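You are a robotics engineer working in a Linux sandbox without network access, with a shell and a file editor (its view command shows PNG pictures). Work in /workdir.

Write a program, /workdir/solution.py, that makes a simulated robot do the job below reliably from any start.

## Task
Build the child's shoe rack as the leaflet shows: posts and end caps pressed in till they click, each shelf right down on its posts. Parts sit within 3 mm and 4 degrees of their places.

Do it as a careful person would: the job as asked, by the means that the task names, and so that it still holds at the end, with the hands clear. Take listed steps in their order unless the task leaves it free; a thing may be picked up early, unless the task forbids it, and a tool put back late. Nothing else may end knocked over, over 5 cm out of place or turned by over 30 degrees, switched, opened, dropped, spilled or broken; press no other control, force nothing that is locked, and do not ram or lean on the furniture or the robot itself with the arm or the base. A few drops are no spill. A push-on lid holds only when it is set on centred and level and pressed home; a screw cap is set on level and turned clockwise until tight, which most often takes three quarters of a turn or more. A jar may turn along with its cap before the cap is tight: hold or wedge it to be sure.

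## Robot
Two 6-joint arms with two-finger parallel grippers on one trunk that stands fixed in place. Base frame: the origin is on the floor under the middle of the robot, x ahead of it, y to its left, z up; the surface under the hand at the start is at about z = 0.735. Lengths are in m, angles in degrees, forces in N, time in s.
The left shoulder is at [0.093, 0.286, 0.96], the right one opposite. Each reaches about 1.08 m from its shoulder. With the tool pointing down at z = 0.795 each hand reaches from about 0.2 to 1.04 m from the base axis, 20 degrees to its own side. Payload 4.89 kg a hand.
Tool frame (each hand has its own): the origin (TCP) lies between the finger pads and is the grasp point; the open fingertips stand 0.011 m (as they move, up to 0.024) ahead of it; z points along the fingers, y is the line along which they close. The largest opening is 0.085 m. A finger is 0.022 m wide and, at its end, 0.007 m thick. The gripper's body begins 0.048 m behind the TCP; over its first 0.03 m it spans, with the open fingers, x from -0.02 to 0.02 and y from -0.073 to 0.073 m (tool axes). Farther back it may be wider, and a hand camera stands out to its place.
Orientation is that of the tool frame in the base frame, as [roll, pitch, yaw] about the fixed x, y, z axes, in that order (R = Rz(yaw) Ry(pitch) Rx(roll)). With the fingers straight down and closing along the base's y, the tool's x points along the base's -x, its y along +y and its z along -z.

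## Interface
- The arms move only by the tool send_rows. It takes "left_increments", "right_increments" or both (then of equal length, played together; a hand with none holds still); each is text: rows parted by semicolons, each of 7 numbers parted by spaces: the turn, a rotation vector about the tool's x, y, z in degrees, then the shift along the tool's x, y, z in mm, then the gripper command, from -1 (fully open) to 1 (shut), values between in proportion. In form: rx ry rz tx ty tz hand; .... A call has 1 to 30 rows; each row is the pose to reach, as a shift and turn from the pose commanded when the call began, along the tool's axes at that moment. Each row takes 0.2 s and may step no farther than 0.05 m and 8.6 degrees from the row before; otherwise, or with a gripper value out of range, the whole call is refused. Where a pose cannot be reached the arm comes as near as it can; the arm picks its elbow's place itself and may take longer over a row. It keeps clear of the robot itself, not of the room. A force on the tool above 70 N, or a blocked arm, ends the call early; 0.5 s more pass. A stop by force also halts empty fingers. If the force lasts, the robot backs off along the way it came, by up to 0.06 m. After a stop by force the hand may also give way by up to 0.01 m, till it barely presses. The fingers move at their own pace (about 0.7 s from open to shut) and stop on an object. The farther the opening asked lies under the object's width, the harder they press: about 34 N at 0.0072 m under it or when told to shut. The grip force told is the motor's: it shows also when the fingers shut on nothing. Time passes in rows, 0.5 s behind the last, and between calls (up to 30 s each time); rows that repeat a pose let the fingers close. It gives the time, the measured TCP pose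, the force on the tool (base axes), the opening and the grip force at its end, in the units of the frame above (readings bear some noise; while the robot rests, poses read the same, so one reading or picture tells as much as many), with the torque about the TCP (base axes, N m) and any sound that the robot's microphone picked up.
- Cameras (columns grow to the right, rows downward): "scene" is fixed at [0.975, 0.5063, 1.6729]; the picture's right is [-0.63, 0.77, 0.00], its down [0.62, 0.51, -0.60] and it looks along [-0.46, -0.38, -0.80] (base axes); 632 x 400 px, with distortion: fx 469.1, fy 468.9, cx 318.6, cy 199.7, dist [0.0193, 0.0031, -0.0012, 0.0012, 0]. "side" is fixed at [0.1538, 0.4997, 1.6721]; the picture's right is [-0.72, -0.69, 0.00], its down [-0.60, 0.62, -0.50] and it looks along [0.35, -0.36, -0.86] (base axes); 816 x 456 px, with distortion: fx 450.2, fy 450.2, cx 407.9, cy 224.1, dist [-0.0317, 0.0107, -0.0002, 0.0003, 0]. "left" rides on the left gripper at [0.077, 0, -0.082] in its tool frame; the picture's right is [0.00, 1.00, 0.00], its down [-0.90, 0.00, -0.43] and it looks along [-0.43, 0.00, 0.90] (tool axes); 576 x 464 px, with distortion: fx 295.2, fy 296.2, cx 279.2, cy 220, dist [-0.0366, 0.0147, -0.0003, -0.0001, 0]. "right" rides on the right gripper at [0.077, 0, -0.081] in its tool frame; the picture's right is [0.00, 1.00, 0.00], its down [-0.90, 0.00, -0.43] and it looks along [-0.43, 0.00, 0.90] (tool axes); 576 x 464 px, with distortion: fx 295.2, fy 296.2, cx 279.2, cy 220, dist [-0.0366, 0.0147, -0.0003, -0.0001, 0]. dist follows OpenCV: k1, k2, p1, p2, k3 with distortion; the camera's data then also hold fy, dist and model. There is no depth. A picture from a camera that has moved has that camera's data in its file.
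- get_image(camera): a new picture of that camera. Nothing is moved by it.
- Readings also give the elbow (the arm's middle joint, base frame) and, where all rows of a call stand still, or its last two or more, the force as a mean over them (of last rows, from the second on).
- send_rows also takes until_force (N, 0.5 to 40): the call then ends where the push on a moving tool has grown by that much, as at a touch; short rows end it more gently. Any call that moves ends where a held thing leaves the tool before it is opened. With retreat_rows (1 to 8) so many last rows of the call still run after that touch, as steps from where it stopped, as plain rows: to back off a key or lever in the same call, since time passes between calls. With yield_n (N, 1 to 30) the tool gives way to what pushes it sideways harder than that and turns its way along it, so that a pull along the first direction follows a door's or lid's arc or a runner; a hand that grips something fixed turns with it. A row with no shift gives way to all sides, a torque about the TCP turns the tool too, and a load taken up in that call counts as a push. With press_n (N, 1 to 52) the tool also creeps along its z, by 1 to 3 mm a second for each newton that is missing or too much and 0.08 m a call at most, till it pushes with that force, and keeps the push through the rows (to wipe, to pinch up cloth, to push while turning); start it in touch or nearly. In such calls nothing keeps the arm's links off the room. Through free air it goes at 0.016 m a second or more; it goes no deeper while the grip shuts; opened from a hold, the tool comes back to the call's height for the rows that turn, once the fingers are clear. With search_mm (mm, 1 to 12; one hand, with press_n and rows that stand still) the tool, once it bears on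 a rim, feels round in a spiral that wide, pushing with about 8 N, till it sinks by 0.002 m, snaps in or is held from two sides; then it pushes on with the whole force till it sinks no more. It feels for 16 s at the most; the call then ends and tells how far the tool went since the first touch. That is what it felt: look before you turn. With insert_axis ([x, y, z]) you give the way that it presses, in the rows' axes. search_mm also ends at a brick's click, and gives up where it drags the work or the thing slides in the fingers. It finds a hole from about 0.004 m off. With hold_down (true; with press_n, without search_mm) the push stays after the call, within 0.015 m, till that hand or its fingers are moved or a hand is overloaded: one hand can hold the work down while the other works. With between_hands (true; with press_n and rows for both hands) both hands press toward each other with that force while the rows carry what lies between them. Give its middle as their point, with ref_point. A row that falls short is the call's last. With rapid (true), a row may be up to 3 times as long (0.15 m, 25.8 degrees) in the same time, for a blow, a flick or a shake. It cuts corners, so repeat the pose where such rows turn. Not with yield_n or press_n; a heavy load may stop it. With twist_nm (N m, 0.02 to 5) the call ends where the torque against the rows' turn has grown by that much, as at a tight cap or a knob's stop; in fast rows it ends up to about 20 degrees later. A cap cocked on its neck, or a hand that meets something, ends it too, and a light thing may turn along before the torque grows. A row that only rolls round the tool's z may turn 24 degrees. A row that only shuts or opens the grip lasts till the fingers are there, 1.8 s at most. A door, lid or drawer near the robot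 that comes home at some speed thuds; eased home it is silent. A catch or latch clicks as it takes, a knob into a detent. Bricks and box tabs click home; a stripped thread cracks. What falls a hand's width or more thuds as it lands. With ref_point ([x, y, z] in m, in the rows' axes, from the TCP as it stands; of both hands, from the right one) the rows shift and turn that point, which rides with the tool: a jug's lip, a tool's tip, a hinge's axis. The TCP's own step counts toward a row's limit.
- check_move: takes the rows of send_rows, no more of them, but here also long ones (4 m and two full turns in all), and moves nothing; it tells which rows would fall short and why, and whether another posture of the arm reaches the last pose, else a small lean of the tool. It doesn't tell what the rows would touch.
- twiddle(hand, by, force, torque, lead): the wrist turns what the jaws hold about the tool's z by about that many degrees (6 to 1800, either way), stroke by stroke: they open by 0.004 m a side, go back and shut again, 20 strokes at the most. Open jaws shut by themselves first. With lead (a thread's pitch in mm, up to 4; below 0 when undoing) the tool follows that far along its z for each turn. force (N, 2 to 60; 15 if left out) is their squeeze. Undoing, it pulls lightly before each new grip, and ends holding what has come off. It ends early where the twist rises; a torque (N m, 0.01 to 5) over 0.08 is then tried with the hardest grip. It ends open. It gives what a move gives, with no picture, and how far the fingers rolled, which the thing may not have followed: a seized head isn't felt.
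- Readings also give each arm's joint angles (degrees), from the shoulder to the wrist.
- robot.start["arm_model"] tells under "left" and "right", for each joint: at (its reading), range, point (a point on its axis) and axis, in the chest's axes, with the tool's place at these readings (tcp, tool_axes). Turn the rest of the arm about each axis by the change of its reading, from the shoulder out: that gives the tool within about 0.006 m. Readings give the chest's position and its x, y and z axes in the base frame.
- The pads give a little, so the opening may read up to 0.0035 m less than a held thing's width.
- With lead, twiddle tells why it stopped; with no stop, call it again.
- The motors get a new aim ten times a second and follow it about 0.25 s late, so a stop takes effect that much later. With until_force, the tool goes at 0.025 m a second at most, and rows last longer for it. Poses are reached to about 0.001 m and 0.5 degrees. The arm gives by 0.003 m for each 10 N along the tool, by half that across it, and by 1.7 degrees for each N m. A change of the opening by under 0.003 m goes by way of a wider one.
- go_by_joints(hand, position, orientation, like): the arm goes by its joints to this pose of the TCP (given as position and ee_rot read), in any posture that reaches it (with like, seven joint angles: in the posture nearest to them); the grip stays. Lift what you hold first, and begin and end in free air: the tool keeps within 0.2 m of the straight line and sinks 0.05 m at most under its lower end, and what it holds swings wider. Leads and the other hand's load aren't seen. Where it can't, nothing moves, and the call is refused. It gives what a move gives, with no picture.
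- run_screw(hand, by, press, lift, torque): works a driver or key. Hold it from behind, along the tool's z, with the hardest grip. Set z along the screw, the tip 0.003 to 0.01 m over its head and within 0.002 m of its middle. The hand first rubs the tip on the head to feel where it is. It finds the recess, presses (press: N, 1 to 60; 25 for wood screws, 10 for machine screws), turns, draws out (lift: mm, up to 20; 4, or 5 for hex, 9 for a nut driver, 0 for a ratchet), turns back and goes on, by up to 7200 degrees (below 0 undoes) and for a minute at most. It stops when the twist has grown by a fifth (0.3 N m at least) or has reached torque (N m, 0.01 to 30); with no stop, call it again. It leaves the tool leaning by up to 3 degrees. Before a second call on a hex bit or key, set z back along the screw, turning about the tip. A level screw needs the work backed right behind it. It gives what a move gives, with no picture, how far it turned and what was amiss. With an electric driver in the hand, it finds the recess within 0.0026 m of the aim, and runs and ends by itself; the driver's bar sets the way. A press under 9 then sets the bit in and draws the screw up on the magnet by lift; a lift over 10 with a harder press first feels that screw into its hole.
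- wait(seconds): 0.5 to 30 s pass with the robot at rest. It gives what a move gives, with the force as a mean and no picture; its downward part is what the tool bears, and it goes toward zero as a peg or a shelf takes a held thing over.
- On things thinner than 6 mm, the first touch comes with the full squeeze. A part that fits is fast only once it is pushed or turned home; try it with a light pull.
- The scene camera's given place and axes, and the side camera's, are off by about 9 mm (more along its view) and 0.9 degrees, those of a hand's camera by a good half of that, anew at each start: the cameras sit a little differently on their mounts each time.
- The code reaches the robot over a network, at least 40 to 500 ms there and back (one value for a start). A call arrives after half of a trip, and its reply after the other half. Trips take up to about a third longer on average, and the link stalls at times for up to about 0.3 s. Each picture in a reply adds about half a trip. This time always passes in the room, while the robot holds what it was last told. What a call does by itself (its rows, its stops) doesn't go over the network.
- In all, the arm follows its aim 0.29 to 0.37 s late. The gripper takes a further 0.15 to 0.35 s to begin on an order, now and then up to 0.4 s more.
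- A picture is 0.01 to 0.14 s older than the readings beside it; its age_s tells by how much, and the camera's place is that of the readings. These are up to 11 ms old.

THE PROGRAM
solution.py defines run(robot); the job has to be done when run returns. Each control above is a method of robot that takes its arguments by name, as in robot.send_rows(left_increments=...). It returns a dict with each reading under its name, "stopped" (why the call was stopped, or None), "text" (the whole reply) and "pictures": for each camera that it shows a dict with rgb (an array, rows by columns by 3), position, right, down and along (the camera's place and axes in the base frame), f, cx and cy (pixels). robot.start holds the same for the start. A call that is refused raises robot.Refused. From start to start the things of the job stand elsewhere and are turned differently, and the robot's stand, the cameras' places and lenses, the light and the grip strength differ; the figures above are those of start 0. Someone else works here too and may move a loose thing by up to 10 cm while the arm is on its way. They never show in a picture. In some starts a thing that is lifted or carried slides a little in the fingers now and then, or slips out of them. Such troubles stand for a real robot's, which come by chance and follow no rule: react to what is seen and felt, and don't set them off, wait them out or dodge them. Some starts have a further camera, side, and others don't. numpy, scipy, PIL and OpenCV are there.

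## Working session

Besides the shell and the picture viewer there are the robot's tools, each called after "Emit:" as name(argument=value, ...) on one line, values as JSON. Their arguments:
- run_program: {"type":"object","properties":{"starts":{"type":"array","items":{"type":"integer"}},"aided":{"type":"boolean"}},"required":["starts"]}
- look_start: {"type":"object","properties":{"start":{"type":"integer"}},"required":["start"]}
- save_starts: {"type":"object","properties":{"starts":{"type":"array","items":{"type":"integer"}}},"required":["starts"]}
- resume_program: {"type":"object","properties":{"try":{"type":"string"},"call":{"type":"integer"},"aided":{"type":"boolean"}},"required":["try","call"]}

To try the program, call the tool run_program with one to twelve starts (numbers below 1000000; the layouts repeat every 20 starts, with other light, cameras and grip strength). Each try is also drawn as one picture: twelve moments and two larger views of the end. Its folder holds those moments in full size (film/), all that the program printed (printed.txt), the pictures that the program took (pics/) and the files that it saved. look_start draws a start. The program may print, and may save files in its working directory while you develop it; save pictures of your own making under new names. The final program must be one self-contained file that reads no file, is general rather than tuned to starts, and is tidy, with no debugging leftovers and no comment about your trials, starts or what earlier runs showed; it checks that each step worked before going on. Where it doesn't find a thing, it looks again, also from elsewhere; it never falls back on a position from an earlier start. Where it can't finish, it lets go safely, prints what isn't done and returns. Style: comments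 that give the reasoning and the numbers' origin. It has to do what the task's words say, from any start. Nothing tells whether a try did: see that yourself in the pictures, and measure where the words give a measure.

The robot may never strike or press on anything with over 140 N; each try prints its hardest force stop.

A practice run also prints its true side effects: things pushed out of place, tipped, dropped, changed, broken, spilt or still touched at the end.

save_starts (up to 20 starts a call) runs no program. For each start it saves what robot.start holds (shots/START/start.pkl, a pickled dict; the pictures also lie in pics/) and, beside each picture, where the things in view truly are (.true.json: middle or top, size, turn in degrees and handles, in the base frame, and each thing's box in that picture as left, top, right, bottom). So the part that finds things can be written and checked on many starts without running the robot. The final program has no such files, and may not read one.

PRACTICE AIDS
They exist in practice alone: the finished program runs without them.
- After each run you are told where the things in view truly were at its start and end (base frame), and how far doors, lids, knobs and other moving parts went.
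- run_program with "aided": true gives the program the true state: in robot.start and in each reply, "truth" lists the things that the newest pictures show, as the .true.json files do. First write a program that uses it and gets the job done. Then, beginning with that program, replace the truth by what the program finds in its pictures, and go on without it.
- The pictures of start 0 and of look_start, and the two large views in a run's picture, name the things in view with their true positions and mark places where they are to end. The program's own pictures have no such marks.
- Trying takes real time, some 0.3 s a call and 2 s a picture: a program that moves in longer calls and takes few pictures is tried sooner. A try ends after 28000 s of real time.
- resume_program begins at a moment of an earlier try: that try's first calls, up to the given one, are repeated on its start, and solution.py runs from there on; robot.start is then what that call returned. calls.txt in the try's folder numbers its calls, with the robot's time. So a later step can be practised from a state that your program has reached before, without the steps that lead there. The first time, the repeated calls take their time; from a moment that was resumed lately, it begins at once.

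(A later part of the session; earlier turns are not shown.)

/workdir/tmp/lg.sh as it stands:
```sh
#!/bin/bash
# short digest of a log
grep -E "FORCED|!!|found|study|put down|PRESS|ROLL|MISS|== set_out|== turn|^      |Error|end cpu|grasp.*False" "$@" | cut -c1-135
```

Emit:
run_program(starts=[66,67,68,69,71,73], aided=true)

```text
start 66: the program ran to its end; ended at 760 s after 423 calls; force stops 0; side effects: none; picture: runs/043_start66/film.png
truly, at the start (base frame, m): blue rack shelf middle [0.552, 0.087, 0.761], turned -91.0 degrees; yellow rack shelf middle [0.453, 0.392, 0.761], turned -91.0 degrees; red rack shelf middle [0.441, -0.213, 0.761], turned -91.0 degrees; steel post middle [0.632, 0.449, 0.817], turned -91.0 degrees; steel post middle [0.631, 0.397, 0.817], turned -91.0 degrees; steel post middle [0.63, 0.345, 0.817], turned -91.0 degrees; steel post middle [0.629, 0.293, 0.817], turned -91.0 degrees; steel post middle [0.621, -0.121, 0.817], turned -91.0 degrees; steel post middle [0.62, -0.173, 0.817], turned -91.0 degrees; steel post middle [0.619, -0.225, 0.817], turned -91.0 degrees; steel post middle [0.618, -0.277, 0.817], turned -91.0 degrees; end cap middle [0.383, 0.227, 0.758], turned -24.0 degrees; end cap middle [0.378, 0.121, 0.758], turned -91.0 degrees; end cap middle [0.376, 0.061, 0.758], turned -91.0 degrees; end cap middle [0.375, 0.001, 0.758], turned -91.0 degrees; post block middle [0.619, -0.199, 0.754], turned -91.0 degrees
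truly, at the end (base frame, m): blue rack shelf middle [0.552, 0.087, 0.761], turned -91.0 degrees; yellow rack shelf middle [0.552, 0.087, 0.905], turned -91.0 degrees; red rack shelf middle [0.552, 0.088, 1.049], turned -91.0 degrees; steel post middle [0.458, 0.21, 0.977], turned -91.0 degrees; steel post middle [0.65, 0.207, 0.977], turned -91.0 degrees; steel post middle [0.458, 0.209, 0.833], turned -93.0 degrees; steel post middle [0.649, 0.207, 0.833], turned -91.0 degrees; steel post middle [0.646, -0.035, 0.833], turned -91.0 degrees; steel post middle [0.454, -0.033, 0.833], turned -91.0 degrees; steel post middle [0.647, -0.035, 0.977], turned -101.0 degrees; steel post middle [0.455, -0.032, 0.977], turned -101.0 degrees; end cap middle [0.65, 0.207, 1.067], turned -26.0 degrees; end cap middle [0.458, 0.21, 1.067], turned -87.0 degrees; end cap middle [0.455, -0.032, 1.067], turned -87.0 degrees; end cap middle [0.647, -0.035, 1.067], turned -89.0 degrees
The shoe rack is built.
118:F-yellow; 232:F-post; 274:F-post

start 67: the program ran to its end; ended at 758 s after 462 calls; force stops 0; side effects: none; picture: runs/043_start67/film.png
truly, at the start (base frame, m): blue rack shelf middle [0.602, 0.042, 0.761], turned -90.0 degrees; yellow rack shelf middle [0.497, 0.345, 0.761], turned -90.0 degrees; red rack shelf middle [0.497, -0.261, 0.761], turned -90.0 degrees; steel post middle [0.675, 0.405, 0.817], turned -90.0 degrees; steel post middle [0.675, 0.353, 0.817], turned -90.0 degrees; steel post middle [0.675, 0.301, 0.817], turned -90.0 degrees; steel post middle [0.675, 0.249, 0.817], turned -90.0 degrees; steel post middle [0.675, -0.165, 0.817], turned -90.0 degrees; steel post middle [0.675, -0.217, 0.817], turned -90.0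 degrees; steel post middle [0.675, -0.269, 0.817], turned -90.0 degrees; steel post middle [0.675, -0.321, 0.817], turned -90.0 degrees; end cap middle [0.411, 0.147, 0.758], turned 6.0 degrees; end cap middle [0.427, 0.072, 0.758], turned -90.0 degrees; end cap middle [0.427, 0.012, 0.758], turned -90.0 degrees; end cap middle [0.416, -0.085, 0.758], turned 81.0 degrees; post block middle [0.675, 0.327, 0.754], turned -90.0 degrees
truly, at the end (base frame, m): blue rack shelf middle [0.601, 0.041, 0.761], turned -90.0 degrees; yellow rack shelf middle [0.601, 0.041, 0.905], turned -90.0 degrees; red rack shelf middle [0.6, 0.041, 1.049], turned -90.0 degrees; steel post middle [0.504, 0.162, 0.977], turned -90.0 degrees; steel post middle [0.696, 0.162, 0.977], turned -90.0 degrees; steel post middle [0.505, 0.162, 0.833], turned -93.0 degrees; steel post middle [0.697, 0.162, 0.833], turned -89.0 degrees; steel post middle [0.697, -0.08, 0.833], turned -90.0 degrees; steel post middle [0.505, -0.08, 0.833], turned -92.0 degrees; steel post middle [0.697, -0.08, 0.977], turned -90.0 degrees; steel post middle [0.505, -0.08, 0.977], turned -79.0 degrees; end cap middle [0.696, 0.162, 1.067], turned 9.0 degrees; end cap middle [0.504, 0.162, 1.067], turned -81.0 degrees; end cap middle [0.505, -0.08, 1.067], turned -87.0 degrees; end cap middle [0.697, -0.08, 1.067], turned 88.0 degrees
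The shoe rack is built.
125:F-yellow; 292:no cap lies where one seemed to; 320:F-cap; 371:F-cap

start 68: the program ran to its end; ended at 1195 s after 651 calls; force stops 2, the hardest at 70 N; side effects: none; picture: runs/043_start68/film.png
truly, at the start (base frame, m): blue rack shelf middle [0.501, 0.036, 0.761], turned -90.0 degrees; yellow rack shelf middle [0.396, 0.339, 0.761], turned -90.0 degrees; red rack shelf middle [0.396, -0.267, 0.761], turned -90.0 degrees; steel post middle [0.573, 0.399, 0.817], turned -90.0 degrees; steel post middle [0.574, 0.347, 0.817], turned -90.0 degrees; steel post middle [0.574, 0.295, 0.817], turned -90.0 degrees; steel post middle [0.574, 0.243, 0.817], turned -90.0 degrees; steel post middle [0.574, -0.171, 0.817], turned -90.0 degrees; steel post middle [0.574, -0.223, 0.817], turned -90.0 degrees; steel post middle [0.574, -0.275, 0.817], turned -90.0 degrees; steel post middle [0.574, -0.327, 0.817], turned -90.0 degrees; end cap middle [0.326, 0.126, 0.758], turned -90.0 degrees; end cap middle [0.326, 0.066, 0.758], turned -90.0 degrees; end cap middle [0.326, 0.006, 0.758], turned -90.0 degrees; end cap middle [0.302, -0.078, 0.758], turned 73.0 degrees; post block middle [0.574, -0.249, 0.754], turned -90.0 degrees
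truly, at the end (base frame, m): blue rack shelf middle [0.497, 0.031, 0.761], turned -88.0 degrees; yellow rack shelf middle [0.498, 0.031, 0.905], turned -88.0 degrees; red rack shelf middle [0.498, 0.032, 1.049], turned -88.0 degrees; steel post middle [0.398, 0.149, 0.977], turned -90.0 degrees; steel post middle [0.589, 0.156, 0.977], turned -90.0 degrees; steel post middle [0.397, 0.149, 0.833], turned -87.0 degrees; steel post middle [0.589, 0.155, 0.833], turned -78.0 degrees; steel post middle [0.598, -0.086, 0.833], turned -88.0 degrees; steel post middle [0.406, -0.093, 0.833], turned -90.0 degrees; steel post middle [0.598, -0.086, 0.977], turned -90.0 degrees; steel post middle [0.406, -0.093, 0.977], turned -90.0 degrees; end cap middle [0.59, 0.156, 1.067], turned -96.0 degrees; end cap middle [0.406, -0.093, 1.067], turned -90.0 degrees; end cap middle [0.398, 0.149, 1.067], turned -97.0 degrees; end cap middle [0.598, -0.086, 1.067], turned 81.0 degrees
The shoe rack is built.
80:F-post; 114:F-post; 202:F-yellow; 386:F-cap; 408:the hand was stopped on its way; 435:no cap lies where one seemed to; 462:the cap has left the fingers; 511:no cap lies where one seemed to; 537:no cap lies where one seemed to; 560:the hand was stopped on its way

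start 69: the program ran to its end; ended at 1448 s after 837 calls; force stops 0; side effects: none; picture: runs/043_start69/film.png
truly, at the start (base frame, m): blue rack shelf middle [0.502, -0.008, 0.761], turned -90.0 degrees; yellow rack shelf middle [0.397, 0.295, 0.761], turned -90.0 degrees; red rack shelf middle [0.397, -0.311, 0.761], turned -90.0 degrees; steel post middle [0.575, 0.355, 0.817], turned -90.0 degrees; steel post middle [0.575, 0.303, 0.817], turned -90.0 degrees; steel post middle [0.575, 0.251, 0.817], turned -90.0 degrees; steel post middle [0.575, 0.199, 0.817], turned -90.0 degrees; steel post middle [0.575, -0.215, 0.817], turned -90.0 degrees; steel post middle [0.575, -0.267, 0.817], turned -90.0 degrees; steel post middle [0.575, -0.319, 0.817], turned -90.0 degrees; steel post middle [0.575, -0.371, 0.817], turned -90.0 degrees; end cap middle [0.338, 0.125, 0.758], turned 11.0 degrees; end cap middle [0.338, 0.012, 0.758], turned 64.0 degrees; end cap middle [0.327, -0.038, 0.758], turned -90.0 degrees; end cap middle [0.359, -0.14, 0.758], turned 178.0 degrees; post block middle [0.575, 0.277, 0.754], turned -90.0 degrees
truly, at the end (base frame, m): blue rack shelf middle [0.501, -0.008, 0.761], turned -90.0 degrees; yellow rack shelf middle [0.502, -0.008, 0.905], turned -90.0 degrees; red rack shelf middle [0.502, -0.008, 1.049], turned -90.0 degrees; steel post middle [0.406, 0.113, 0.977], turned -90.0 degrees; steel post middle [0.598, 0.113, 0.977], turned -90.0 degrees; steel post middle [0.405, 0.113, 0.833], turned -90.0 degrees; steel post middle [0.597, 0.113, 0.833], turned -90.0 degrees; steel post middle [0.597, -0.129, 0.833], turned -90.0 degrees; steel post middle [0.405, -0.129, 0.833], turned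 -170.0 degrees; steel post middle [0.597, -0.129, 0.977], turned -90.0 degrees; steel post middle [0.405, -0.129, 0.977], turned -90.0 degrees; end cap middle [0.406, 0.113, 1.067], turned 15.0 degrees; end cap middle [0.598, 0.112, 1.067], turned 64.0 degrees; end cap middle [0.406, -0.129, 1.067], turned -82.0 degrees; end cap middle [0.598, -0.13, 1.067], turned 177.0 degrees
The shoe rack is built.
80:F-post; 121:the post is not where it was; 205:F-post; 375:F-red; 477:the cap is not where it was; 538:F-cap; 570:F-cap; 661:no cap lies where one seemed to; 722:no cap lies where one seemed to

start 71: the program ran to its end; ended at 1435 s after 838 calls; force stops 0; side effects: none; picture: runs/043_start71/film.png
truly, at the start (base frame, m): blue rack shelf middle [0.452, 0.042, 0.761], turned -90.0 degrees; yellow rack shelf middle [0.341, 0.389, 0.761], turned 101.0 degrees; red rack shelf middle [0.347, -0.261, 0.761], turned -90.0 degrees; steel post middle [0.525, 0.405, 0.817], turned -90.0 degrees; steel post middle [0.525, 0.353, 0.817], turned -90.0 degrees; steel post middle [0.525, 0.301, 0.817], turned -90.0 degrees; steel post middle [0.525, 0.249, 0.817], turned -90.0 degrees; steel post middle [0.525, -0.165, 0.817], turned -90.0 degrees; steel post middle [0.525, -0.217, 0.817], turned -90.0 degrees; steel post middle [0.525, -0.269, 0.817], turned -90.0 degrees; steel post middle [0.525, -0.321, 0.817], turned -90.0 degrees; end cap middle [0.309, 0.173, 0.758], turned -22.0 degrees; end cap middle [0.277, 0.072, 0.758], turned -90.0 degrees; end cap middle [0.277, 0.012, 0.758], turned -90.0 degrees; end cap middle [0.297, -0.082, 0.758], turned -78.0 degrees; post block middle [0.525, 0.327, 0.754], turned -90.0 degrees
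truly, at the end (base frame, m): blue rack shelf middle [0.452, 0.042, 0.761], turned -90.0 degrees; yellow rack shelf middle [0.452, 0.042, 0.905], turned 90.0 degrees; red rack shelf middle [0.452, 0.042, 1.049], turned -90.0 degrees; steel post middle [0.547, 0.163, 0.977], turned -90.0 degrees; steel post middle [0.355, 0.163, 0.833], turned -90.0 degrees; steel post middle [0.548, -0.079, 0.977], turned 52.0 degrees; steel post middle [0.547, 0.163, 0.833], turned -90.0 degrees; steel post middle [0.548, -0.079, 0.833], turned -90.0 degrees; steel post middle [0.356, -0.079, 0.833], turned -90.0 degrees; steel post middle [0.356, -0.08, 0.977], turned -90.0 degrees; steel post middle [0.355, 0.162, 0.977], turned -90.0 degrees; end cap middle [0.547, 0.163, 1.067], turned -22.0 degrees; end cap middle [0.355, 0.162, 1.067], turned -67.0 degrees; end cap middle [0.356, -0.08, 1.067], turned -87.0 degrees; end cap middle [0.548, -0.079, 1.067], turned -82.0 degrees
The shoe rack is built.
100:F-post; 192:F-post; 284:F-yellow; 491:F-red; 603:the cap is not where it was; 656:F-cap; 722:F-cap

start 73: the program ran to its end; ended at 1595 s after 794 calls; force stops 0; side effects: none; picture: runs/043_start73/film.png
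truly, at the start (base frame, m): blue rack shelf middle [0.552, -0.008, 0.761], turned -90.0 degrees; yellow rack shelf middle [0.447, 0.295, 0.761], turned -90.0 degrees; red rack shelf middle [0.447, -0.311, 0.761], turned -90.0 degrees; steel post middle [0.625, 0.355, 0.817], turned -90.0 degrees; steel post middle [0.625, 0.303, 0.817], turned -90.0 degrees; steel post middle [0.625, 0.251, 0.817], turned -90.0 degrees; steel post middle [0.625, 0.199, 0.817], turned -90.0 degrees; steel post middle [0.625, -0.215, 0.817], turned -90.0 degrees; steel post middle [0.625, -0.267, 0.817], turned -90.0 degrees; steel post middle [0.625, -0.319, 0.817], turned -90.0 degrees; steel post middle [0.625, -0.371, 0.817], turned -90.0 degrees; end cap middle [0.377, 0.082, 0.758], turned -90.0 degrees; end cap middle [0.377, 0.022, 0.758], turned -90.0 degrees; end cap middle [0.377, -0.038, 0.758], turned -90.0 degrees; end cap middle [0.368, -0.139, 0.758], turned 93.0 degrees; post block middle [0.625, 0.277, 0.754], turned -90.0 degrees
truly, at the end (base frame, m): blue rack shelf middle [0.552, -0.008, 0.761], turned -90.0 degrees; yellow rack shelf middle [0.552, -0.008, 0.905], turned -90.0 degrees; red rack shelf middle [0.447, -0.311, 0.761], turned -90.0 degrees; steel post middle [0.649, 0.113, 0.977], turned -90.0 degrees; steel post middle [0.858, 0.553, 0.745], turned 57.0 degrees; steel post middle [0.456, 0.113, 0.833], turned -90.0 degrees; steel post middle [0.648, 0.112, 0.833], turned -90.0 degrees; steel post middle [0.648, -0.13, 0.833], turned -90.0 degrees; steel post middle [0.456, -0.129, 0.833], turned -90.0 degrees; steel post middle [0.648, -0.129, 0.977], turned -90.0 degrees; steel post middle [0.456, -0.129, 0.977], turned -90.0 degrees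; end cap middle [0.377, 0.082, 0.758], turned -90.0 degrees; end cap middle [0.377, 0.022, 0.758], turned -90.0 degrees; end cap middle [0.377, -0.038, 0.758], turned -90.0 degrees; end cap middle [0.368, -0.139, 0.758], turned 93.0 degrees
Not fitted: red shelf, post, cap, cap, cap, cap
144:F-post; 172:there are not two places to look from; 207:no post lies where one seemed to; 259:no post lies where one seemed to; 294:no post lies where one seemed to; 330:no post lies where one seemed to; 382:no post lies where one seemed to; 417:no post lies where one seemed to; 453:no post lies where one seemed to; 492:F-post; 540:no post lies where one seemed to; 575:no post lies where one seemed to
```

```bash
cd /workdir; echo == 73; tmp/lg.sh runs/043_start73/log.txt | head -24; echo == 68; grep -vE "settle|rack p|locate p" runs/043_start68/log.txt | sed -n '/FORCED cap/,$p' | cut -c1-210 | head -70
```

```text
== 73
  64.4 #42   found p18 cpu 7 missing 0 0
 240.3 #144 FORCED post [ 70.1 311.4 128.6]
 288.0 #171   found p56 cpu 13 missing 0 0 
      post [1000.8  491.2  888.7] yaw -133.6 tilt 82.9 vs truth [142.8 -61.8 143.7] tilt 90
 288.0 #171 == set_out level 1 4
 294.6 #172 !! study: there are not two places to look from (pic 56, share 0.19)
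 339.5 #198   found p68 cpu 12 missing 0 0 
      post [788.4 435.  841.2] yaw -60.0 tilt 68.4 vs truth [ -69.6 -118.    96.2] tilt 90
 339.5 #198 == set_out level 1 4
 362.8 #207 !! study: no post lies where one seemed to (pic 72, share 0.19)
 412.0 #234   found p84 cpu 13 missing 0 0 
      post [777.7 428.8 850.7] yaw 170.3 tilt 70.6 vs truth [152.7  73.8  33.7] tilt 0
 443.8 #250 == set_out level 1 5
 469.1 #259 !! study: no post lies where one seemed to (pic 92, share 0.81)
 517.4 #285   found p104 cpu 13 missing 0 0 
      post [764.9 384.9 884.6] yaw -63.3 tilt 68.7 vs truth [139.9  29.9  67.6] tilt 0
 517.4 #285 == set_out level 1 5
 536.0 #294 !! study: no post lies where one seemed to (pic 108, share 0.20)
 585.8 #321   found p120 cpu 12 missing 0 0 
      post [784.8 426.3 847.8] yaw -64.5 tilt 67.4 vs truth [159.8  71.3  30.8] tilt 0
 585.8 #321 == set_out level 1 5
 613.6 #330 !! study: no post lies where one seemed to (pic 124, share 0.17)
 663.2 #357   found p136 cpu 12 missing 0 0 
      post [783.4 422.  850.9] yaw -66.1 tilt 67.1 vs truth [158.4  67.   33.9] tilt 0
== 68
 667.0 #386 FORCED cap [ -44.9 -235.6   58.1]
 671.0 #388 == search level 2 9
 696.2 #405   found p123 cpu 8 missing 0 0 
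      cap [655.4 -65.7 749.3] yaw 130.7 tilt 89.3 vs truth [199.4 133.3  -8.7] tilt 0
 696.2 #405 == set_out level 2 9
 710.6 #408     l [707.  288.1 875.3] [0.0, 0.4, 0.2] 0.0302 None stopped in row 11 (left hand): the force on the tool passed its limit at 70 N (the readings are from after the stop); the commanded pose is now 
 710.6 #408 !! travel: the hand was stopped on its way (pic 124, share 0.45)
 715.6 #410 == search level 2 9
 740.0 #427   found p132 cpu 7 missing 0 0 
      cap [648.6 -80.9 749.3] yaw -81.3 tilt 89.3 vs truth [192.6 118.1  -8.7] tilt 0 
      cap [670.5 232.8 751.3] yaw -88.2 tilt 90.3 vs truth [344.5 106.8  -6.7] tilt 0
 740.0 #427 == set_out level 2 9
 763.5 #435 !! study: no cap lies where one seemed to (pic 136, share 0.20)
 770.0 #437 == search level 2 9
 795.5 #454   found p144 cpu 10 missing 0 0 
      cap [ 654.7 -116.1  749.3] yaw -104.6 tilt 90.1 vs truth [198.7  82.9  -8.7] tilt 0
 795.5 #454 == fit_peg level 2 9
 795.5 #454   grasp left [  0. -15.   0.] slant 15 at [-3.4  0.  33.1] way (1, array([ 0.,  0., 50.])) w 40 cpu 0.2
 820.8 #462     l [489.9 261.1 826.8] [0.5, 0.1, 0.5] 0.0002 None stopped in row 15 (left hand): the held thing left the tool; the commanded pose is now the measured one 
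 820.8 #462 !! read: the cap has left the fingers (pic 146, share 0.93)
 826.6 #465 == search level 2 9
 854.5 #482   found p154 cpu 8 missing 0 0
 854.5 #482 == fit_peg level 2 9
 854.5 #482   grasp right [  0. -15.   0.] slant 15 at [-3.4  0.  33.1] way (1, array([ 0.,  0., 50.])) w 40 cpu 0.3
 885.6 #493   held p157 0.86 d [ 0.1  0.2 -0.8] cap [ 424.7  -93.8 1116.4] yaw -0.0 tilt 0.0 vs truth [-0.3  0.2 -0.6] tilt 0 
 887.7 #495   held p158 0.90 d [ 0.3 -0.  -0.2] cap [ 405.2  -92.8 1091.3] yaw -0.0 tilt 0.0 vs truth [-0.8  0.2 -0.7] tilt 0 
 891.0 #496     r [ 403.1  -92.4 1090.4] [0.4, -0.3, 0.9] 0.028 10 stopped in row 
 892.7 #497     r [ 402.8  -92.4 1090.4] [-0.7, 0.2, 1.3] 0.028 13 stopped in row 
 892.7 #497   push short 0.9  
 901.4 #502     r [ 406.1  -91.5 1105.4] [-2.4, -1.8, 28.2] 0.0001 30  snap
 902.6 #503   PRESS short -0.3 snap
 902.6 #503 == set_out level 2 10
 916.1 #511 !! study: no cap lies where one seemed to (pic 162, share 0.28)
 919.1 #512 == search level 2 10
 945.8 #529   found p170 cpu 8 missing 0 0 
      cap [686.3 249.5 749.4] yaw 27.6 tilt 90.3 vs truth [263.3  -7.5  -8.6] tilt 0
 945.8 #529 == set_out level 2 10
 970.2 #537 !! study: no cap lies where one seemed to (pic 174, share 0.19)
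 975.9 #539 == search level 2 10
1000.5 #556   found p182 cpu 8 missing 0 0
1000.5 #556 == set_out level 2 10
1017.8 #560     l [725.8 297.  878.5] [0.6, 0.3, -0.3] 0.0327 None stopped in row 12 (left hand): the force on the tool passed its limit at 70 N (the readings are from after the stop); the commanded pose is now
1017.8 #560 !! travel: the hand was stopped on its way (pic 183, share 0.27)
1022.7 #562 == search level 2 10
1099.2 #604   found p203 cpu 20 missing 0 0
1099.2 #604 == fit_peg level 2 10
1099.2 #604   grasp left [0. 0. 0.] slant 0 at [ 0.   0.  33.5] way (1, array([ 0.,  0., 50.])) w 40 cpu 0.2
1123.4 #614   held p206 0.89 d [ 0.5 -0.1 -1.3] cap [ 608.7  157.7 1115.1] yaw -0.0 tilt 0.2 vs truth [-0.3 -0.3  1.1] tilt 0 
1126.6 #617   held p207 0.91 d [ 0.1 -0.  -0. ] cap [ 589.7  156.3 1091.6] yaw 0.0 tilt 0.2 vs truth [-0.3  0.3  0.6] tilt 0 
1129.8 #618     l [ 591.   156.2 1090.5] [-2.9, -0.6, 1.3] 0.0274 10 stopped in row 
1131.5 #619     l [ 590.9  156.2 1090.4] [-1.3, 0.0, 1.9] 0.0274 13 stopped in row 
1131.5 #619   push short 0.8  
1140.3 #624     l [ 591.   155.4 1105.5] [-2.0, 1.6, 25.7] 0.0002 30  snap
1141.5 #625   PRESS short 0.2 snap
1141.5 #625 == fit_peg level 2 11
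1141.5 #625   grasp left False cpu 5.4
1149.6 #626   grasp right [0. 0. 0.] slant 0 at [ 0.   0.  33.5] way (1, array([ 0.,  0., 50.])) w 40 cpu 0.2
1169.4 #636   held p210 0.82 d [-0.2  0.2 -0.4] cap [ 418.8  148.3 1114.3] yaw -0.1 tilt 0.1 vs truth [-0.2  0.3 -0.7] tilt 0 
1173.7 #640   held p211 0.82 d [ 0.7  0.  -1.3] cap [ 398.3  149.1 1092.4] yaw -0.1 tilt 0.1 vs truth [-0.7  0.1  0.4] tilt 0 
1177.1 #641     r [ 398.   149.2 1090.5] [-0.1, 0.3, 1.7] 0.0277 10 stopped in row 
1178.8 #642     r [ 398.2  149.3 1090.5] [-0.6, -0.7, 2.3] 0.0277 13 stopped in row 
1178.8 #642   push short 0.5  
1187.5 #647     r [ 398.5  151.1 1105.5] [-1.7, -1.1, 25.1] 0.0 30  snap
1188.8 #648   PRESS short -0.1 snap
1194.7 #651 end cpu 151
```

```bash
cd /workdir && cat tmp/h.py tmp/t27.py; cat src/b_vision.py | sed -n 1,250p
```

```text
import sys,time,pickle,glob; sys.path[:0]=['/workdir','/workdir/tmp']
from core import *; from mont import mont
np.set_printoptions(linewidth=200,suppress=True,precision=2)
C=pickle.load(open('/workdir/tmp/cals.pkl','rb'))
def load(f,cal=True):
    p,T,r=pickle.load(open(f,'rb')); h='left' if '_left_' in f else 'right'
    tool=frame(r[h+'_position'],turn('xyz',r[h+'_ee_rot']))
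    v=View(p,inv(tool)@camera_pose(p),C[f.rsplit('/',1)[0],h] if cal else np.zeros(6),r[h+'_opening']); v.truth=T; v.f=f; v.h=h; return v
def tpose(t): return frame(t['centre'],turn('z',(t['yaw']+180)%180-90))
import os,json
from PIL import Image
def vload(f):
    """new-format dev view: runs/X/vNNN.pkl"""
    d=pickle.load(open(f,'rb')); p=d['pic']; r=os.path.dirname(f)
    if p['rgb'] is None:
        L=sorted(glob.glob(r+'/pics/*.png'),key=lambda g:int(os.path.basename(g).split('_')[0])); L=[g for g in L if not os.path.basename(g).startswith('000')]
        L=L[len(L)-len(glob.glob(r+'/v*.pkl')):]; g=L[int(os.path.basename(f)[1:-4])]; assert d['hand'] in g,(g,len(L)); p['rgb']=np.array(Image.open(g).convert('RGB'))
    else: p['rgb']=cv2.imdecode(p['rgb'],1)
    v=View(p,d['mount'],d['error'],d['opening']); v.truth=d['truth']; v.f=f; v.h=d['hand']; return v
def draw(v,parts=(),col=(0,255,0),s=1):
    im=cv2.resize(np.clip(v.rgb,0,255).astype(np.uint8),None,fx=s,fy=s,interpolation=cv2.INTER_CUBIC)
    for p in parts:
        pts,_=outline(v,SOLID[p.kind],v.eye@p.pose,3)
        for u,w in v.pixels(apply(v.eye@p.pose,pts)):
            x,y=int((u+.5)*s),int((w+.5)*s)
            if 0<=y<im.shape[0] and 0<=x<im.shape[1]: im[y,x]=col
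    return im
def grid(ims,cols,f='/workdir/tmp/a.png'):
    h=max(i.shape[0] for i in ims); w=max(i.shape[1] for i in ims); rows=-(-len(ims)//cols); G=np.zeros((rows*h,cols*w,3),np.uint8)
    for k,i in enumerate(ims): G[k//cols*h:k//cols*h+i.shape[0],k%cols*w:k%cols*w+i.shape[1]]=i if i.ndim==3 else i[...,None]
    Image.fromarray(G).save(f)
# crops round a point: RUN k0 k1 x y z [half]
from h import *
run='runs/'+sys.argv[1]; P=np.array(sys.argv[4:7],float); ims=[]; H=int(sys.argv[7]) if len(sys.argv)>7 else 30
for k in range(int(sys.argv[2]),int(sys.argv[3])):
    v=vload(f'{run}/v{k:03d}.pkl'); u,w=v.pixels(apply(v.eye,P)).astype(int)
    if not(0<u<576 and 0<w<464): continue
    im=cv2.copyMakeBorder(np.clip(v.rgb,0,255).astype(np.uint8),400,400,400,400,0)
    c=cv2.resize(im[w+400-H:w+400+H,u+400-H:u+400+H],(180,180),interpolation=cv2.INTER_CUBIC); cv2.putText(c,str(k),(2,12),0,.4,(0,255,0)); ims.append(c)
grid(ims,7)


# ------------------------------------------------------------------ seeing

# Colours are told by ratios of the channels, which hardly change with the light.
# Each shelf has weights for log R, G, B and a bound between it and the wood.
HUE = {'blue': ((-1, 0, 1), 0.25), 'red': ((1, -1, 0), 0.52), 'yellow': ((-1, 2, -1), 0.42)}
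CELL = 0.002                  # a pixel of the plan views that are searched


def cue_of(colours, cue):
    """How much colours look like a shelf's plastic, a white cap or a dark hole."""
    logs = np.log(colours + 8)
    if cue in HUE:
        return logs @ np.float32(HUE[cue][0])
    if cue == 'white':
        return 1.2 * logs.min(-1) - logs.max(-1)
    return -logs.max(-1)


def sample(image, pixels, order=1):
    return map_coordinates(image, [pixels[..., 1], pixels[..., 0]], order=order, mode='nearest')


def camera_pose(picture):
    axes = np.array([picture['right'], picture['down'], picture['along']]).T
    return frame(picture['position'], Rotation.from_matrix(axes).as_matrix())


class View:
    """A hand camera's picture, undistorted, with its pose and what the fingers hide."""

    def __init__(self, picture, mount, error, opening):
        self.lens = np.array([[picture['f'], 0, picture['cx']],
                              [0, picture['fy'], picture['cy']], [0, 0, 1]])
        size = picture['rgb'].shape[1::-1]
        maps = cv2.initUndistortRectifyMap(self.lens, np.array(picture['dist'], float), None,
                                           self.lens, size, cv2.CV_32FC1)
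        rgb = cv2.remap(picture['rgb'], *maps, cv2.INTER_CUBIC, borderMode=cv2.BORDER_REPLICATE)
        self.rgb = cv2.GaussianBlur(rgb.astype(np.float32), (0, 0), 0.6)
        self.told = camera_pose(picture)
        self.tool = self.told @ inv(mount)
        self.correct(error)
        self.hidden = np.ones(size[::-1], np.uint8)
        self.hidden[3:-3, 3:-3] = 0
        balls = finger_balls(opening)
        spots = apply(self.eye @ self.tool, balls[:, :3])
        for depth, (u, v), radius in zip(spots[:, 2], self.pixels(spots), balls[:, 3]):
            if depth > 0.015:
                cv2.circle(self.hidden, (int(u), int(v)), int(picture['f'] * radius / depth + 3), 1, -1)

    def correct(self, error):
        """Allow for how the camera sits on its mount; eye takes the base frame to its own."""
        self.eye = inv(self.told @ twist(error))
        self.place = inv(self.eye)[:3, 3]

    def pixels(self, points):
        return (points @ self.lens.T)[..., :2] / np.maximum(points[..., 2:], 1e-3)

    def hull(self, points):
        """Pixels of a convex piece's corners, and the indices of those on its outline."""
        pixels = self.pixels(points)
        return pixels, cv2.convexHull(pixels.astype(np.float32), returnPoints=False)[:, 0]

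    def cover(self, mask, pieces, seen_as):
        """Paint into mask what these pieces, at that pose before the camera, cover."""
        for piece in pieces:
            points = apply(seen_as, piece)
            if points[:, 2].min() > 0.01:
                pixels, rim = self.hull(points)
                cv2.fillConvexPoly(mask, np.int32(pixels[rim] * 16), 1, shift=4)
        return mask

    def without(self, pieces, border):
        """This view with these pieces, and a border of so many pixels round them, marked as hidden."""
        view = copy.copy(self)
        view.hidden = cv2.dilate(self.cover(self.hidden.copy(), pieces, self.eye), np.ones((2 * border + 1,) * 2))
        return view

    def plan(self, image, corner, size):
        """An image of this view as a map of the level plane through corner; NaN if unseen."""
        cells = frame(corner) @ np.array([[0, CELL, 0], [CELL, 0, 0], [0, 0, 0], [0, 0, 1]])
        image = np.where(self.hidden, np.nan, image).astype(np.float32)
        return cv2.warpPerspective(image, self.lens @ (self.eye @ cells)[:3], size[::-1],
                                   flags=cv2.INTER_LINEAR | cv2.WARP_INVERSE_MAP, borderValue=np.nan)


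def outline(view, pieces, seen_as, spacing=4):
    """Model points, about spacing pixels apart, on the visible outline, and its normals."""
    points, normals = [np.zeros((0, 3))], [np.zeros((0, 2))]
    for piece in pieces:
        seen = apply(seen_as, piece)
        if seen[:, 2].min() < 0.01:
            continue
        pixels, a = view.hull(seen)
        b = np.roll(a, -1)
        side = pixels[b] - pixels[a]
        length = norm(side, axis=1) + 1e-9
        ends = np.cumsum(length)
        way = np.linspace(0, ends[-1], int(np.clip(ends[-1] / spacing, 16, 400)), endpoint=False)
        k = np.searchsorted(ends, way, 'right')
        share = 1 - (ends[k] - way) / length[k]
        share *= seen[a[k], 2] / (share * seen[a[k], 2] + (1 - share) * seen[b[k], 2])  # perspective
        points.append(piece[a[k]] + (piece[b[k]] - piece[a[k]]) * share[:, None])
        normals.append(side[k, ::-1] * (1, -1) / length[k, None])
    points, normals = np.vstack(points), np.vstack(normals)
    pixels = view.pixels(apply(seen_as, points))
    covered = view.cover(view.hidden.copy(), pieces, seen_as)
    lost = (sample(view.hidden, pixels, 0) | sample(covered, pixels + 2.5 * normals, 0)
            | sample(covered, pixels + 4 * normals, 0))
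    return points[lost == 0], normals[lost == 0]


def edges(view, pixels, normals, cue, reach):
    """For each pixel the offset along its normal of the best edge within reach, and its strength.

    The cue chooses the edge (with 'any', every change of colour counts). Its exact place
    comes from the plain colours, since a logarithm would draw it to the darker side.
    """
    offsets = np.arange(-reach - 1.5, reach + 1.6, 0.5)
    line = pixels[:, None] + normals[:, None] * offsets[:, None]
    colours = np.stack([sample(view.rgb[..., c], line) for c in range(3)], -1)
    if cue == 'any':
        slope = norm(np.gradient(np.log(colours + 8), 0.5, axis=1), axis=2) / np.sqrt(3)
    else:
        slope = -np.gradient(cue_of(colours, cue), 0.5, axis=1)
    best = 3 + (slope * np.exp(-0.2 * (offsets / reach) ** 2))[:, 3:-3].argmax(1)
    row, near = np.arange(len(pixels)), best[:, None] + np.arange(-3, 4)
    strength = slope[row, best] * (slope[row, best] > 0.97 * slope[row[:, None], near].max(1))
    weight = np.einsum('ijc,ic->ij', np.gradient(colours, axis=1)[row[:, None], near],
                       colours[row, best + 3] - colours[row, best - 3])
    weight = np.maximum(weight - 0.4 * weight.max(1, keepdims=True), 0) + 1e-9
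    return (weight * offsets[near]).sum(1) / weight.sum(1), strength


FAINT = 0.02   # the least change of a cue per pixel that is an edge and not grain


def match(view, pieces, cue, seen_as, reach):
    """Outline points with their normals, and the pixels and strengths of the edges found."""
    points, normals = outline(view, pieces, seen_as, 4 if cue in HUE else 2)
    seen = apply(seen_as, points)
    if cue == 'bore':   # beyond some 42 degrees the near rim hides the chamfer's edge
        open_to_view = -seen @ seen_as[:3, 2] > 0.74 * norm(seen, axis=1)
        points, normals, seen = points[open_to_view], normals[open_to_view], seen[open_to_view]
    pixels = view.pixels(seen)
    offset, strength = edges(view, pixels, normals, cue, reach)
    return points, normals, pixels + normals * offset[:, None], strength


def track(sights, spread, reaches):
    """Find the numbers x that lay the outlines on the pictures' edges (robust Gauss-Newton).

    A sight is (view, pieces, cue, pose before the camera as a function of x). x is expected
    within spread of zero; the search reaches fewer pixels each round. Also gives, for each
    sight, how many outline points lie within a pixel of an edge and how many are visible.
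    """
    x, prior = np.zeros(len(spread)), np.array(spread, float) ** -2

    def misses(x):
        return [np.sum((view.pixels(apply(seen_as(x), points)) - goal) * normals, 1)[strength > FAINT]
                for (view, _, _, seen_as), (points, normals, goal, strength) in zip(sights, found)]

    for reach in reaches:
        found = [match(view, pieces, cue, seen_as(x), reach) for view, pieces, cue, seen_as in sights]
        for _ in range(3):
            miss = np.concatenate(misses(x))
            slopes = np.stack([(np.concatenate(misses(x + nudge * 1e-5)) - miss) / 1e-5
                               for nudge in np.eye(len(x))], 1)
            weighted = slopes.T / (1 + (4 * miss / reach) ** 2)
            x = x - np.linalg.solve(weighted @ slopes + np.diag(prior), weighted @ miss + prior * x)
    return x, np.array([(np.sum(abs(miss) < 1), len(f[0])) for miss, f in zip(misses(x), found)])


def marks(part, free=range(4)):
    """What is looked for of a part: (pieces, cue) pairs. free names a shelf's empty sockets."""
    if part.kind == 'shelf':
        return [(SOLID['shelf'], part.name), ([BORES[k] for k in free], 'bore')]
    if part.kind == 'cap':
        return [(SOLID['cap'], 'white')]
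    return [(POST_TOP, 'dark'), (SOLID['post'], 'any')]


def fit(views, looks, pose, spread, pivot=None, reaches=(7, 4, 2)):
    """Refine a pose; gives it and the share of the first mark's outline that the pictures bear out.

    spread says how far it may shift (m) along and turn (degrees) about the axes of pivot.
    """
    pivot = frame(pose[:3, 3]) if pivot is None else pivot
    rest = inv(pivot) @ pose
    sights = [(view, pieces, cue, lambda x, start=view.eye @ pivot: start @ twist(x) @ rest)
              for pieces, cue in looks for view in views]
    x, tally = track(sights, np.r_[spread[:3], np.radians(spread[3:])], reaches)
    hits, visible = tally[:len(views)].sum(0)
    return pivot @ twist(x) @ rest, hits / max(visible, 16)


def outline_score(views, looks, pose, reach=1.5):
    """How clear the edges are within reach of the outline."""
    strengths = [match(view, pieces, cue, view.eye @ pose, reach)[3] for pieces, cue in looks for view in views]
    return np.mean([np.sqrt(np.maximum(s, 0)).sum() / (len(s) + 10) for s in strengths])


def likeliest(views, looks, poses, reach=1.5):
    return max(poses, key=lambda pose: outline_score(views, looks, pose, reach))


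def window(middle, half):
    """Corner and size in cells of a plan view that reaches half (x, y) round middle."""
    return np.array(middle) - (*half, 0), tuple(int(2 * h / CELL) for h in half)


def search_shelf(view, colour, middle, half=(0.45, 0.7)):
    """The level pose, at the height of middle, at which a shelf best explains its colour."""
    corner, size = window(middle + UP * SLAT_TOP / 2, half)
    plan = np.nan_to_num(view.plan(np.sign(cue_of(view.rgb, colour) - HUE[colour][1]), corner, size))
    plan = cv2.resize(plan, None, fx=0.5, fy=0.5, interpolation=cv2.INTER_AREA)
    best = (-np.inf, None)
    for yaw in range(-90, 90, 3):
        # +1 on the plastic, a little below 0 in the gaps and round the shelf.
        pattern = np.zeros((101, 101), np.float32)
        for pieces, value in (([bar((0, 0, 0), (0.125, 0.15, 0.01))], -0.7), (SOLID['shelf'], 1)):
            for piece in pieces:
                cells = (piece @ turn('z', yaw).T)[:, 1::-1] / (2 * CELL) + 50
                cv2.fillConvexPoly(pattern, cv2.convexHull(np.int32(cells * 16)), value, shift=4)
        score = cv2.filter2D(plan, -1, pattern, borderType=cv2.BORDER_CONSTANT)
        cell = np.array(np.unravel_index(score.argmax(), score.shape))
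        if score.max() > best[0]:
            place = [*(corner[:2] + (2 * cell + 0.5) * CELL), middle[2]]
            best = (score.max(), frame(place, turn('z', yaw)))
    return best[1]


def search_leaflet(views, near):
    """The pose of the white card on the table near this one: its foot's line first, then its ends."""
    looks, found = [(CARD, 'white')], []
    poses = [near @ frame((ahead / 100, 0, 0), turn('z', yaw)) for ahead in range(-5, 6) for yaw in range(-18, 19, 2)]
    for pose in sorted(poses, key=lambda pose: -outline_score(views, looks, pose, 4))[:5]:
        pose = likeliest(views, looks + [(CARD, 'any')], [pose @ frame((0, aside / 200, 0)) for aside in range(-32, 33)], 3)
        found.append(fit(views, looks, pose, (0.005, 0.005, 0.0001, 0.001, 0.001, 1), reaches=(5, 3, 2)))
    return max(found, key=lambda one: one[1])[0]


def peaks(score, corner, least, apart):
    """(score, place) of the summits of a plan of scores, best first."""
    score = np.nan_to_num(score, nan=-9).astype(np.float32)
    cells = np.argwhere((score > least) & (score == cv2.dilate(score, np.ones((int(apart / CELL) | 1,) * 2))))
    return sorted(((score[i, j], corner + (i * CELL, j * CELL, 0)) for i, j in cells), key=lambda p: -p[0])
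```

```bash
cd /workdir && sed -n 250,440p src/b_vision.py; grep leaflet runs/043_start68/log.txt runs/043_start73/log.txt
```

```text
def raised(plan, view, corner, rise):
    """A view's plan as it would be for things that lie higher than corner by rise."""
    scale, nadir = 1 - rise / (view.place[2] - corner[2]), (view.place - corner)[1::-1] / CELL
    return cv2.warpAffine(plan, np.c_[np.eye(2) * scale, nadir * (1 - scale)], plan.shape[::-1], borderValue=np.nan)


CONTRAST = {'post': 0.8, 'cap': 0.6, 'speck': 0.07}   # the spot score of a clear one


def spot_scores(view, kind, corner, size):
    """How much each cell stands out from all round it as a post's dark top, a white cap or any speck.

    The table has a cap's colour. There it shows as a speck: by its shading and shadow the
    brightness varies in all directions, as it doesn't along a straight edge.
    """
    logs = np.log(view.rgb + 8)
    if kind == 'speck':
        plan = view.plan(logs.mean(-1), corner, size)
        x, y = np.nan_to_num(np.gradient(plan))
        xx, xy, yy = [cv2.GaussianBlur(product, (0, 0), 0.008 / CELL) for product in (x * x, x * y, y * y)]
        return np.where(np.isnan(plan), np.nan, np.sqrt(abs(xx + yy - np.hypot(xx - yy, 2 * xy)) / 2))
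    light = logs.max(-1) - np.median(logs.max(-1)[view.hidden == 0])
    colour = np.ptp(logs, axis=-1)   # below 0.3 for grey under any colour cast; wood has 0.35 and more
    if kind == 'post':
        image, wrong, radii = -light - colour / 2, (light > -0.15) | (colour > 0.4), (0.004, 0.011)
    else:
        image, wrong, radii = cue_of(view.rgb, 'white'), (light < 0) | (colour > 0.35), (0.006, 0.024)
    plan, compass = view.plan(image, corner, size), np.arange(8) * np.pi / 4
    inside, outside = [
        np.sort([np.roll(plan, cells, (0, 1)) for cells in
                 np.rint(np.c_[np.cos(compass), np.sin(compass)] * radius / CELL).astype(int)], 0)
        for radius in radii]
    return (inside[1] - outside[-3]) * (1 - view.plan(wrong, corner, size))


def find_spots(views, kind, middle, span):
    """Spots, from the height of middle up by span, that several views agree on.

    Gives (score, place, the four views that show it best) for each, the clearest first.
    """
    corner, size = window(middle, (0.45, 0.64))
    plans, spots = [spot_scores(view, kind, corner, size) for view in views], []
    for rise in np.arange(0, span, 0.004):
        scores = np.array([raised(plan, view, corner, rise) for plan, view in zip(plans, views)])
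        witnesses = np.isfinite(scores).sum(0).clip(2, 4)   # a place near the table's ends is in few views
        agreed = np.sort(np.nan_to_num(scores / CONTRAST[kind]).clip(0, 1), 0)[-4:].sum(0) / witnesses
        for score, place in peaks(agreed, corner + UP * rise, 0.28, 0.02):
            row, column, _ = np.rint((place - corner) / CELL).astype(int)
            spots.append((score, place, [views[k] for k in np.argsort(-scores[:, row, column])[:4]]))
    return sorted(spots, key=lambda spot: -spot[0])


# A cap rests on its foot, on its crown, on the side of its head, or on the rims of head and foot.
CAP_RESTS = [np.eye(3), turn('y', 180)] + [turn('yz', [lean, yaw]) for lean in (74, 90) for yaw in range(0, 360, 30)]


def fit_cap(views, cue, middle, gap):
    """The pose of a cap that lies anyhow about this place, and the share of its outline that is seen.

    From above, one on its head looks like an upright one that lies lower. gap tells how far points
    are from all else: the cap has to rest on something.
    """
    looks, fits = [(SOLID['cap'], cue)], []
    for rests, lowest in ((CAP_RESTS[:1], 0.007), (CAP_RESTS[1:2], 0.019), (CAP_RESTS[2:], 0.007)):
        pose = likeliest(views, looks, [frame(middle - axes[:, 2] * 0.018 - UP * lower, axes)
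                                        for axes in rests for lower in np.arange(0, lowest, 0.006)], 3)
        pose, share = fit(views, looks, pose, (0.003, 0.003, 0.003, 4, 4, 15), frame(middle), (4, 3, 2))
        afloat = max(abs(gap(apply(pose, CLOUD['cap']))) - 0.003, 0)
        fits.append((outline_score(views, looks, pose, 1) + share / 2 - 20 * afloat, pose, share))
    return max(fits, key=lambda found: found[0])[1:]


class Rods:
    """Finds posts that lie or lean anyhow, as two straight edges with grey steel between.

    A rod is a row of six numbers: its middle and its direction.
    """

    def __init__(self, views, floor):
        self.views, self.floor, self.maps = views, floor, []
        for view in views:
            logs = np.log(view.rgb + 8)
            down_, right = np.gradient(logs, axis=(0, 1))
            light = logs.sum(-1)
            logs -= np.median(logs[light > np.percentile(light, 80)], 0)   # the table, under this light
            grey = np.clip(3 - np.ptp(logs, axis=-1) / 0.12, 0, 1) * np.clip(logs.mean(-1) / 0.3 + 2.5, 0, 1)
            tensor = [(a * b).mean(-1) for a, b in ((right, right), (right, down_), (down_, down_))]
            self.maps.append(np.dstack([*tensor, grey]) * (1 - view.hidden[..., None]))

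    def score_in(self, k, rods):
        """From 0 to 1: both sides are edges all along, and neither goes on beyond the ends."""
        view = self.views[k]
        stations = np.r_[np.linspace(-0.065, 0.065, 14), -0.09, -0.078, 0.078, 0.09][:, None]
        way = rods[:, None, 3:] @ view.eye[:3, :3].T
        axis = apply(view.eye, rods[:, None, :3]) + stations * way
        across = np.cross(way, axis)
        across *= WIDTH['post'] / 2 / norm(across, axis=-1, keepdims=True)
        pixels = np.float32(view.pixels(axis + across * np.array([-1, 1, 0])[:, None, None, None]))
        run = pixels[2, :, 13] - pixels[2, :, 0]
        c, s = (run / (norm(run, axis=1, keepdims=True) + 1e-6)).T[..., None]
        xx, xy, yy, grey = np.moveaxis([cv2.remap(self.maps[k], p, None, cv2.INTER_LINEAR) for p in pixels], -1, 0)
        along = np.maximum(c * c * xx + 2 * c * s * xy + s * s * yy, 0)
        edge = np.maximum(np.sqrt(np.maximum(xx + yy - along, 0)) - 2 * np.sqrt(along), 0)[:2]
        edge /= edge + 0.03
        sides = np.sqrt(edge[..., :14].mean(-1).prod(0)) * grey[2, :, :14].mean(-1)
        beyond = (edge[..., 14:].min(0) * grey[2, :, 14:]).reshape(-1, 2, 2).mean(-1).max(-1)
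        return sides - 0.5 * beyond

    def score(self, rods):
        """The mean of the better views, since in others something may be in the way. None is under the table."""
        scores = np.sort(np.nan_to_num([self.score_in(k, rods) for k in range(len(self.views))]), 0)
        lowest = rods[:, 2] - abs(rods[:, 5]) * LENGTH['post'] / 2
        return scores[-np.clip(len(scores) // 2, 2, 4):].mean(0) - 30 * np.maximum(self.floor + 0.007 - lowest, 0)

    def seeds(self, k, height):
        """Level rods at that height through the grey pixels at which edges run one way, best first."""
        view = self.views[k]
        xx, xy, yy, _ = np.moveaxis(cv2.GaussianBlur(self.maps[k], (0, 0), 4), -1, 0)
        clear = np.hypot(xx - yy, 2 * xy) > 0.5 * (xx + yy) + 1e-4
        v, u = np.nonzero(clear & (self.maps[k][..., 3] > 0.5))
        v, u = [a[:: len(a) // 20000 + 1] for a in (v, u)]
        angle = np.arctan2(2 * xy, xx - yy)[v, u] / 2
        rays = np.array([np.c_[u - step * np.sin(angle), v + step * np.cos(angle), np.ones(len(u))] for step in (0, 5)])
        rays = rays @ inv(view.lens).T @ view.eye[:3, :3]
        here, ahead = view.place + rays * (height - view.place[2]) / rays[..., 2:]
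        rods = np.c_[here, (ahead - here) / norm(ahead - here, axis=1, keepdims=True)]
        score = self.score_in(k, rods)
        return rods[np.argsort(-score)[:np.sum(score > 0.2)]]

    def refine(self, rod, eye):
        """Climb to the best rod near by. Seen from eye it hardly changes: mostly its depth and slope do."""
        chance = np.random.default_rng(0)
        for size in (1, 1, 0.6, 0.4, 0.3, 0.2, 0.1):
            sight = (rod[:3] - eye) / norm(rod[:3] - eye)
            side = np.cross(sight, rod[3:])
            steps = np.array([np.r_[0.02 * sight, 0, 0, 0], np.r_[0.012 * rod[3:], 0, 0, 0], np.r_[0.001 * side, 0, 0, 0],
                              np.r_[0, 0, 0, 0.3 * sight], np.r_[0, 0, 0, 0.02 * side]])
            rods = np.vstack([rod, rod + chance.normal(0, size, (300, 5)) @ steps])
            rods[:, 3:] /= norm(rods[:, 3:], axis=1, keepdims=True)
            rod = rods[self.score(rods).argmax()]
        return rod

    def find(self, height, possible):
        """The best few rods of each view; possible tells for places whether a post may lie there."""
        found = []
        for k, view in enumerate(self.views):
            rods = self.seeds(k, height)
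            rods = rods[possible(rods[:, :3])]
            for _ in range(4):
                if len(rods):
                    found.append(self.refine(rods[0], view.place))
                    rods = rods[norm(rods[:, :3] - rods[0, :3], axis=1) > 0.04]
        return found


def search_fallen_shelf(views, colour, near):
    """The pose, level or not, at which a shelf best explains its colour in several views.

    Many poses are tried at random, and the better ones varied less and less, on ever sharper masks.
    These don't tell which way up it is.
    """
    grid = np.array(list(itertools.product(np.arange(-0.126, 0.13, 0.015), np.arange(-15, 16) * 0.01025, [0.006])))
    plastic = cKDTree(CLOUD['shelf']).query(grid)[0] < 0.003
    weights = np.where(plastic, 1 / plastic.sum(), -1 / (~plastic).sum())
    masks = [np.float32(cue_of(view.rgb, colour) > HUE[colour][1]) * (1 - view.hidden) for view in views]
    chance, found = np.random.default_rng(0), []
    for yaw in range(0, 180, 30):
        poses = np.array([frame(near, turn('z', yaw))] * 12)
        for size in np.geomspace(1, 0.015, 16):
            changes = chance.normal(0, size, (40 * len(poses), 6)) * (0.08, 0.08, 0.08, 0.4, 0.4, 0.2)
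            poses = np.repeat(poses, 40, 0)
            changes[::40] = 0
            poses[:, :3, :3] = Rotation.from_rotvec(changes[:, 3:]).as_matrix() @ poses[:, :3, :3]
            poses[:, :3, 3] += changes[:, :3]
            score = 0
            for view, mask in zip(views, masks):
                seen = view.eye @ poses
                pixels = view.pixels(grid @ seen[:, :3, :3].transpose(0, 2, 1) + seen[:, None, :3, 3])
                blurred = cv2.GaussianBlur(mask, (0, 0), 1 + 14 * size)
                score = score + cv2.remap(blurred, np.float32(pixels), None, cv2.INTER_LINEAR) @ weights
            poses = poses[np.argsort(-score)[:12]]
        found.append((score.max(), poses[0]))
    return max(found, key=lambda one: one[0])[1]
runs/043_start68/log.txt:  80.5 #54   leaflet [157.2 -46.6] 15.9
runs/043_start73/log.txt:  64.4 #42   leaflet [175.1  -2.4] -6.4
```

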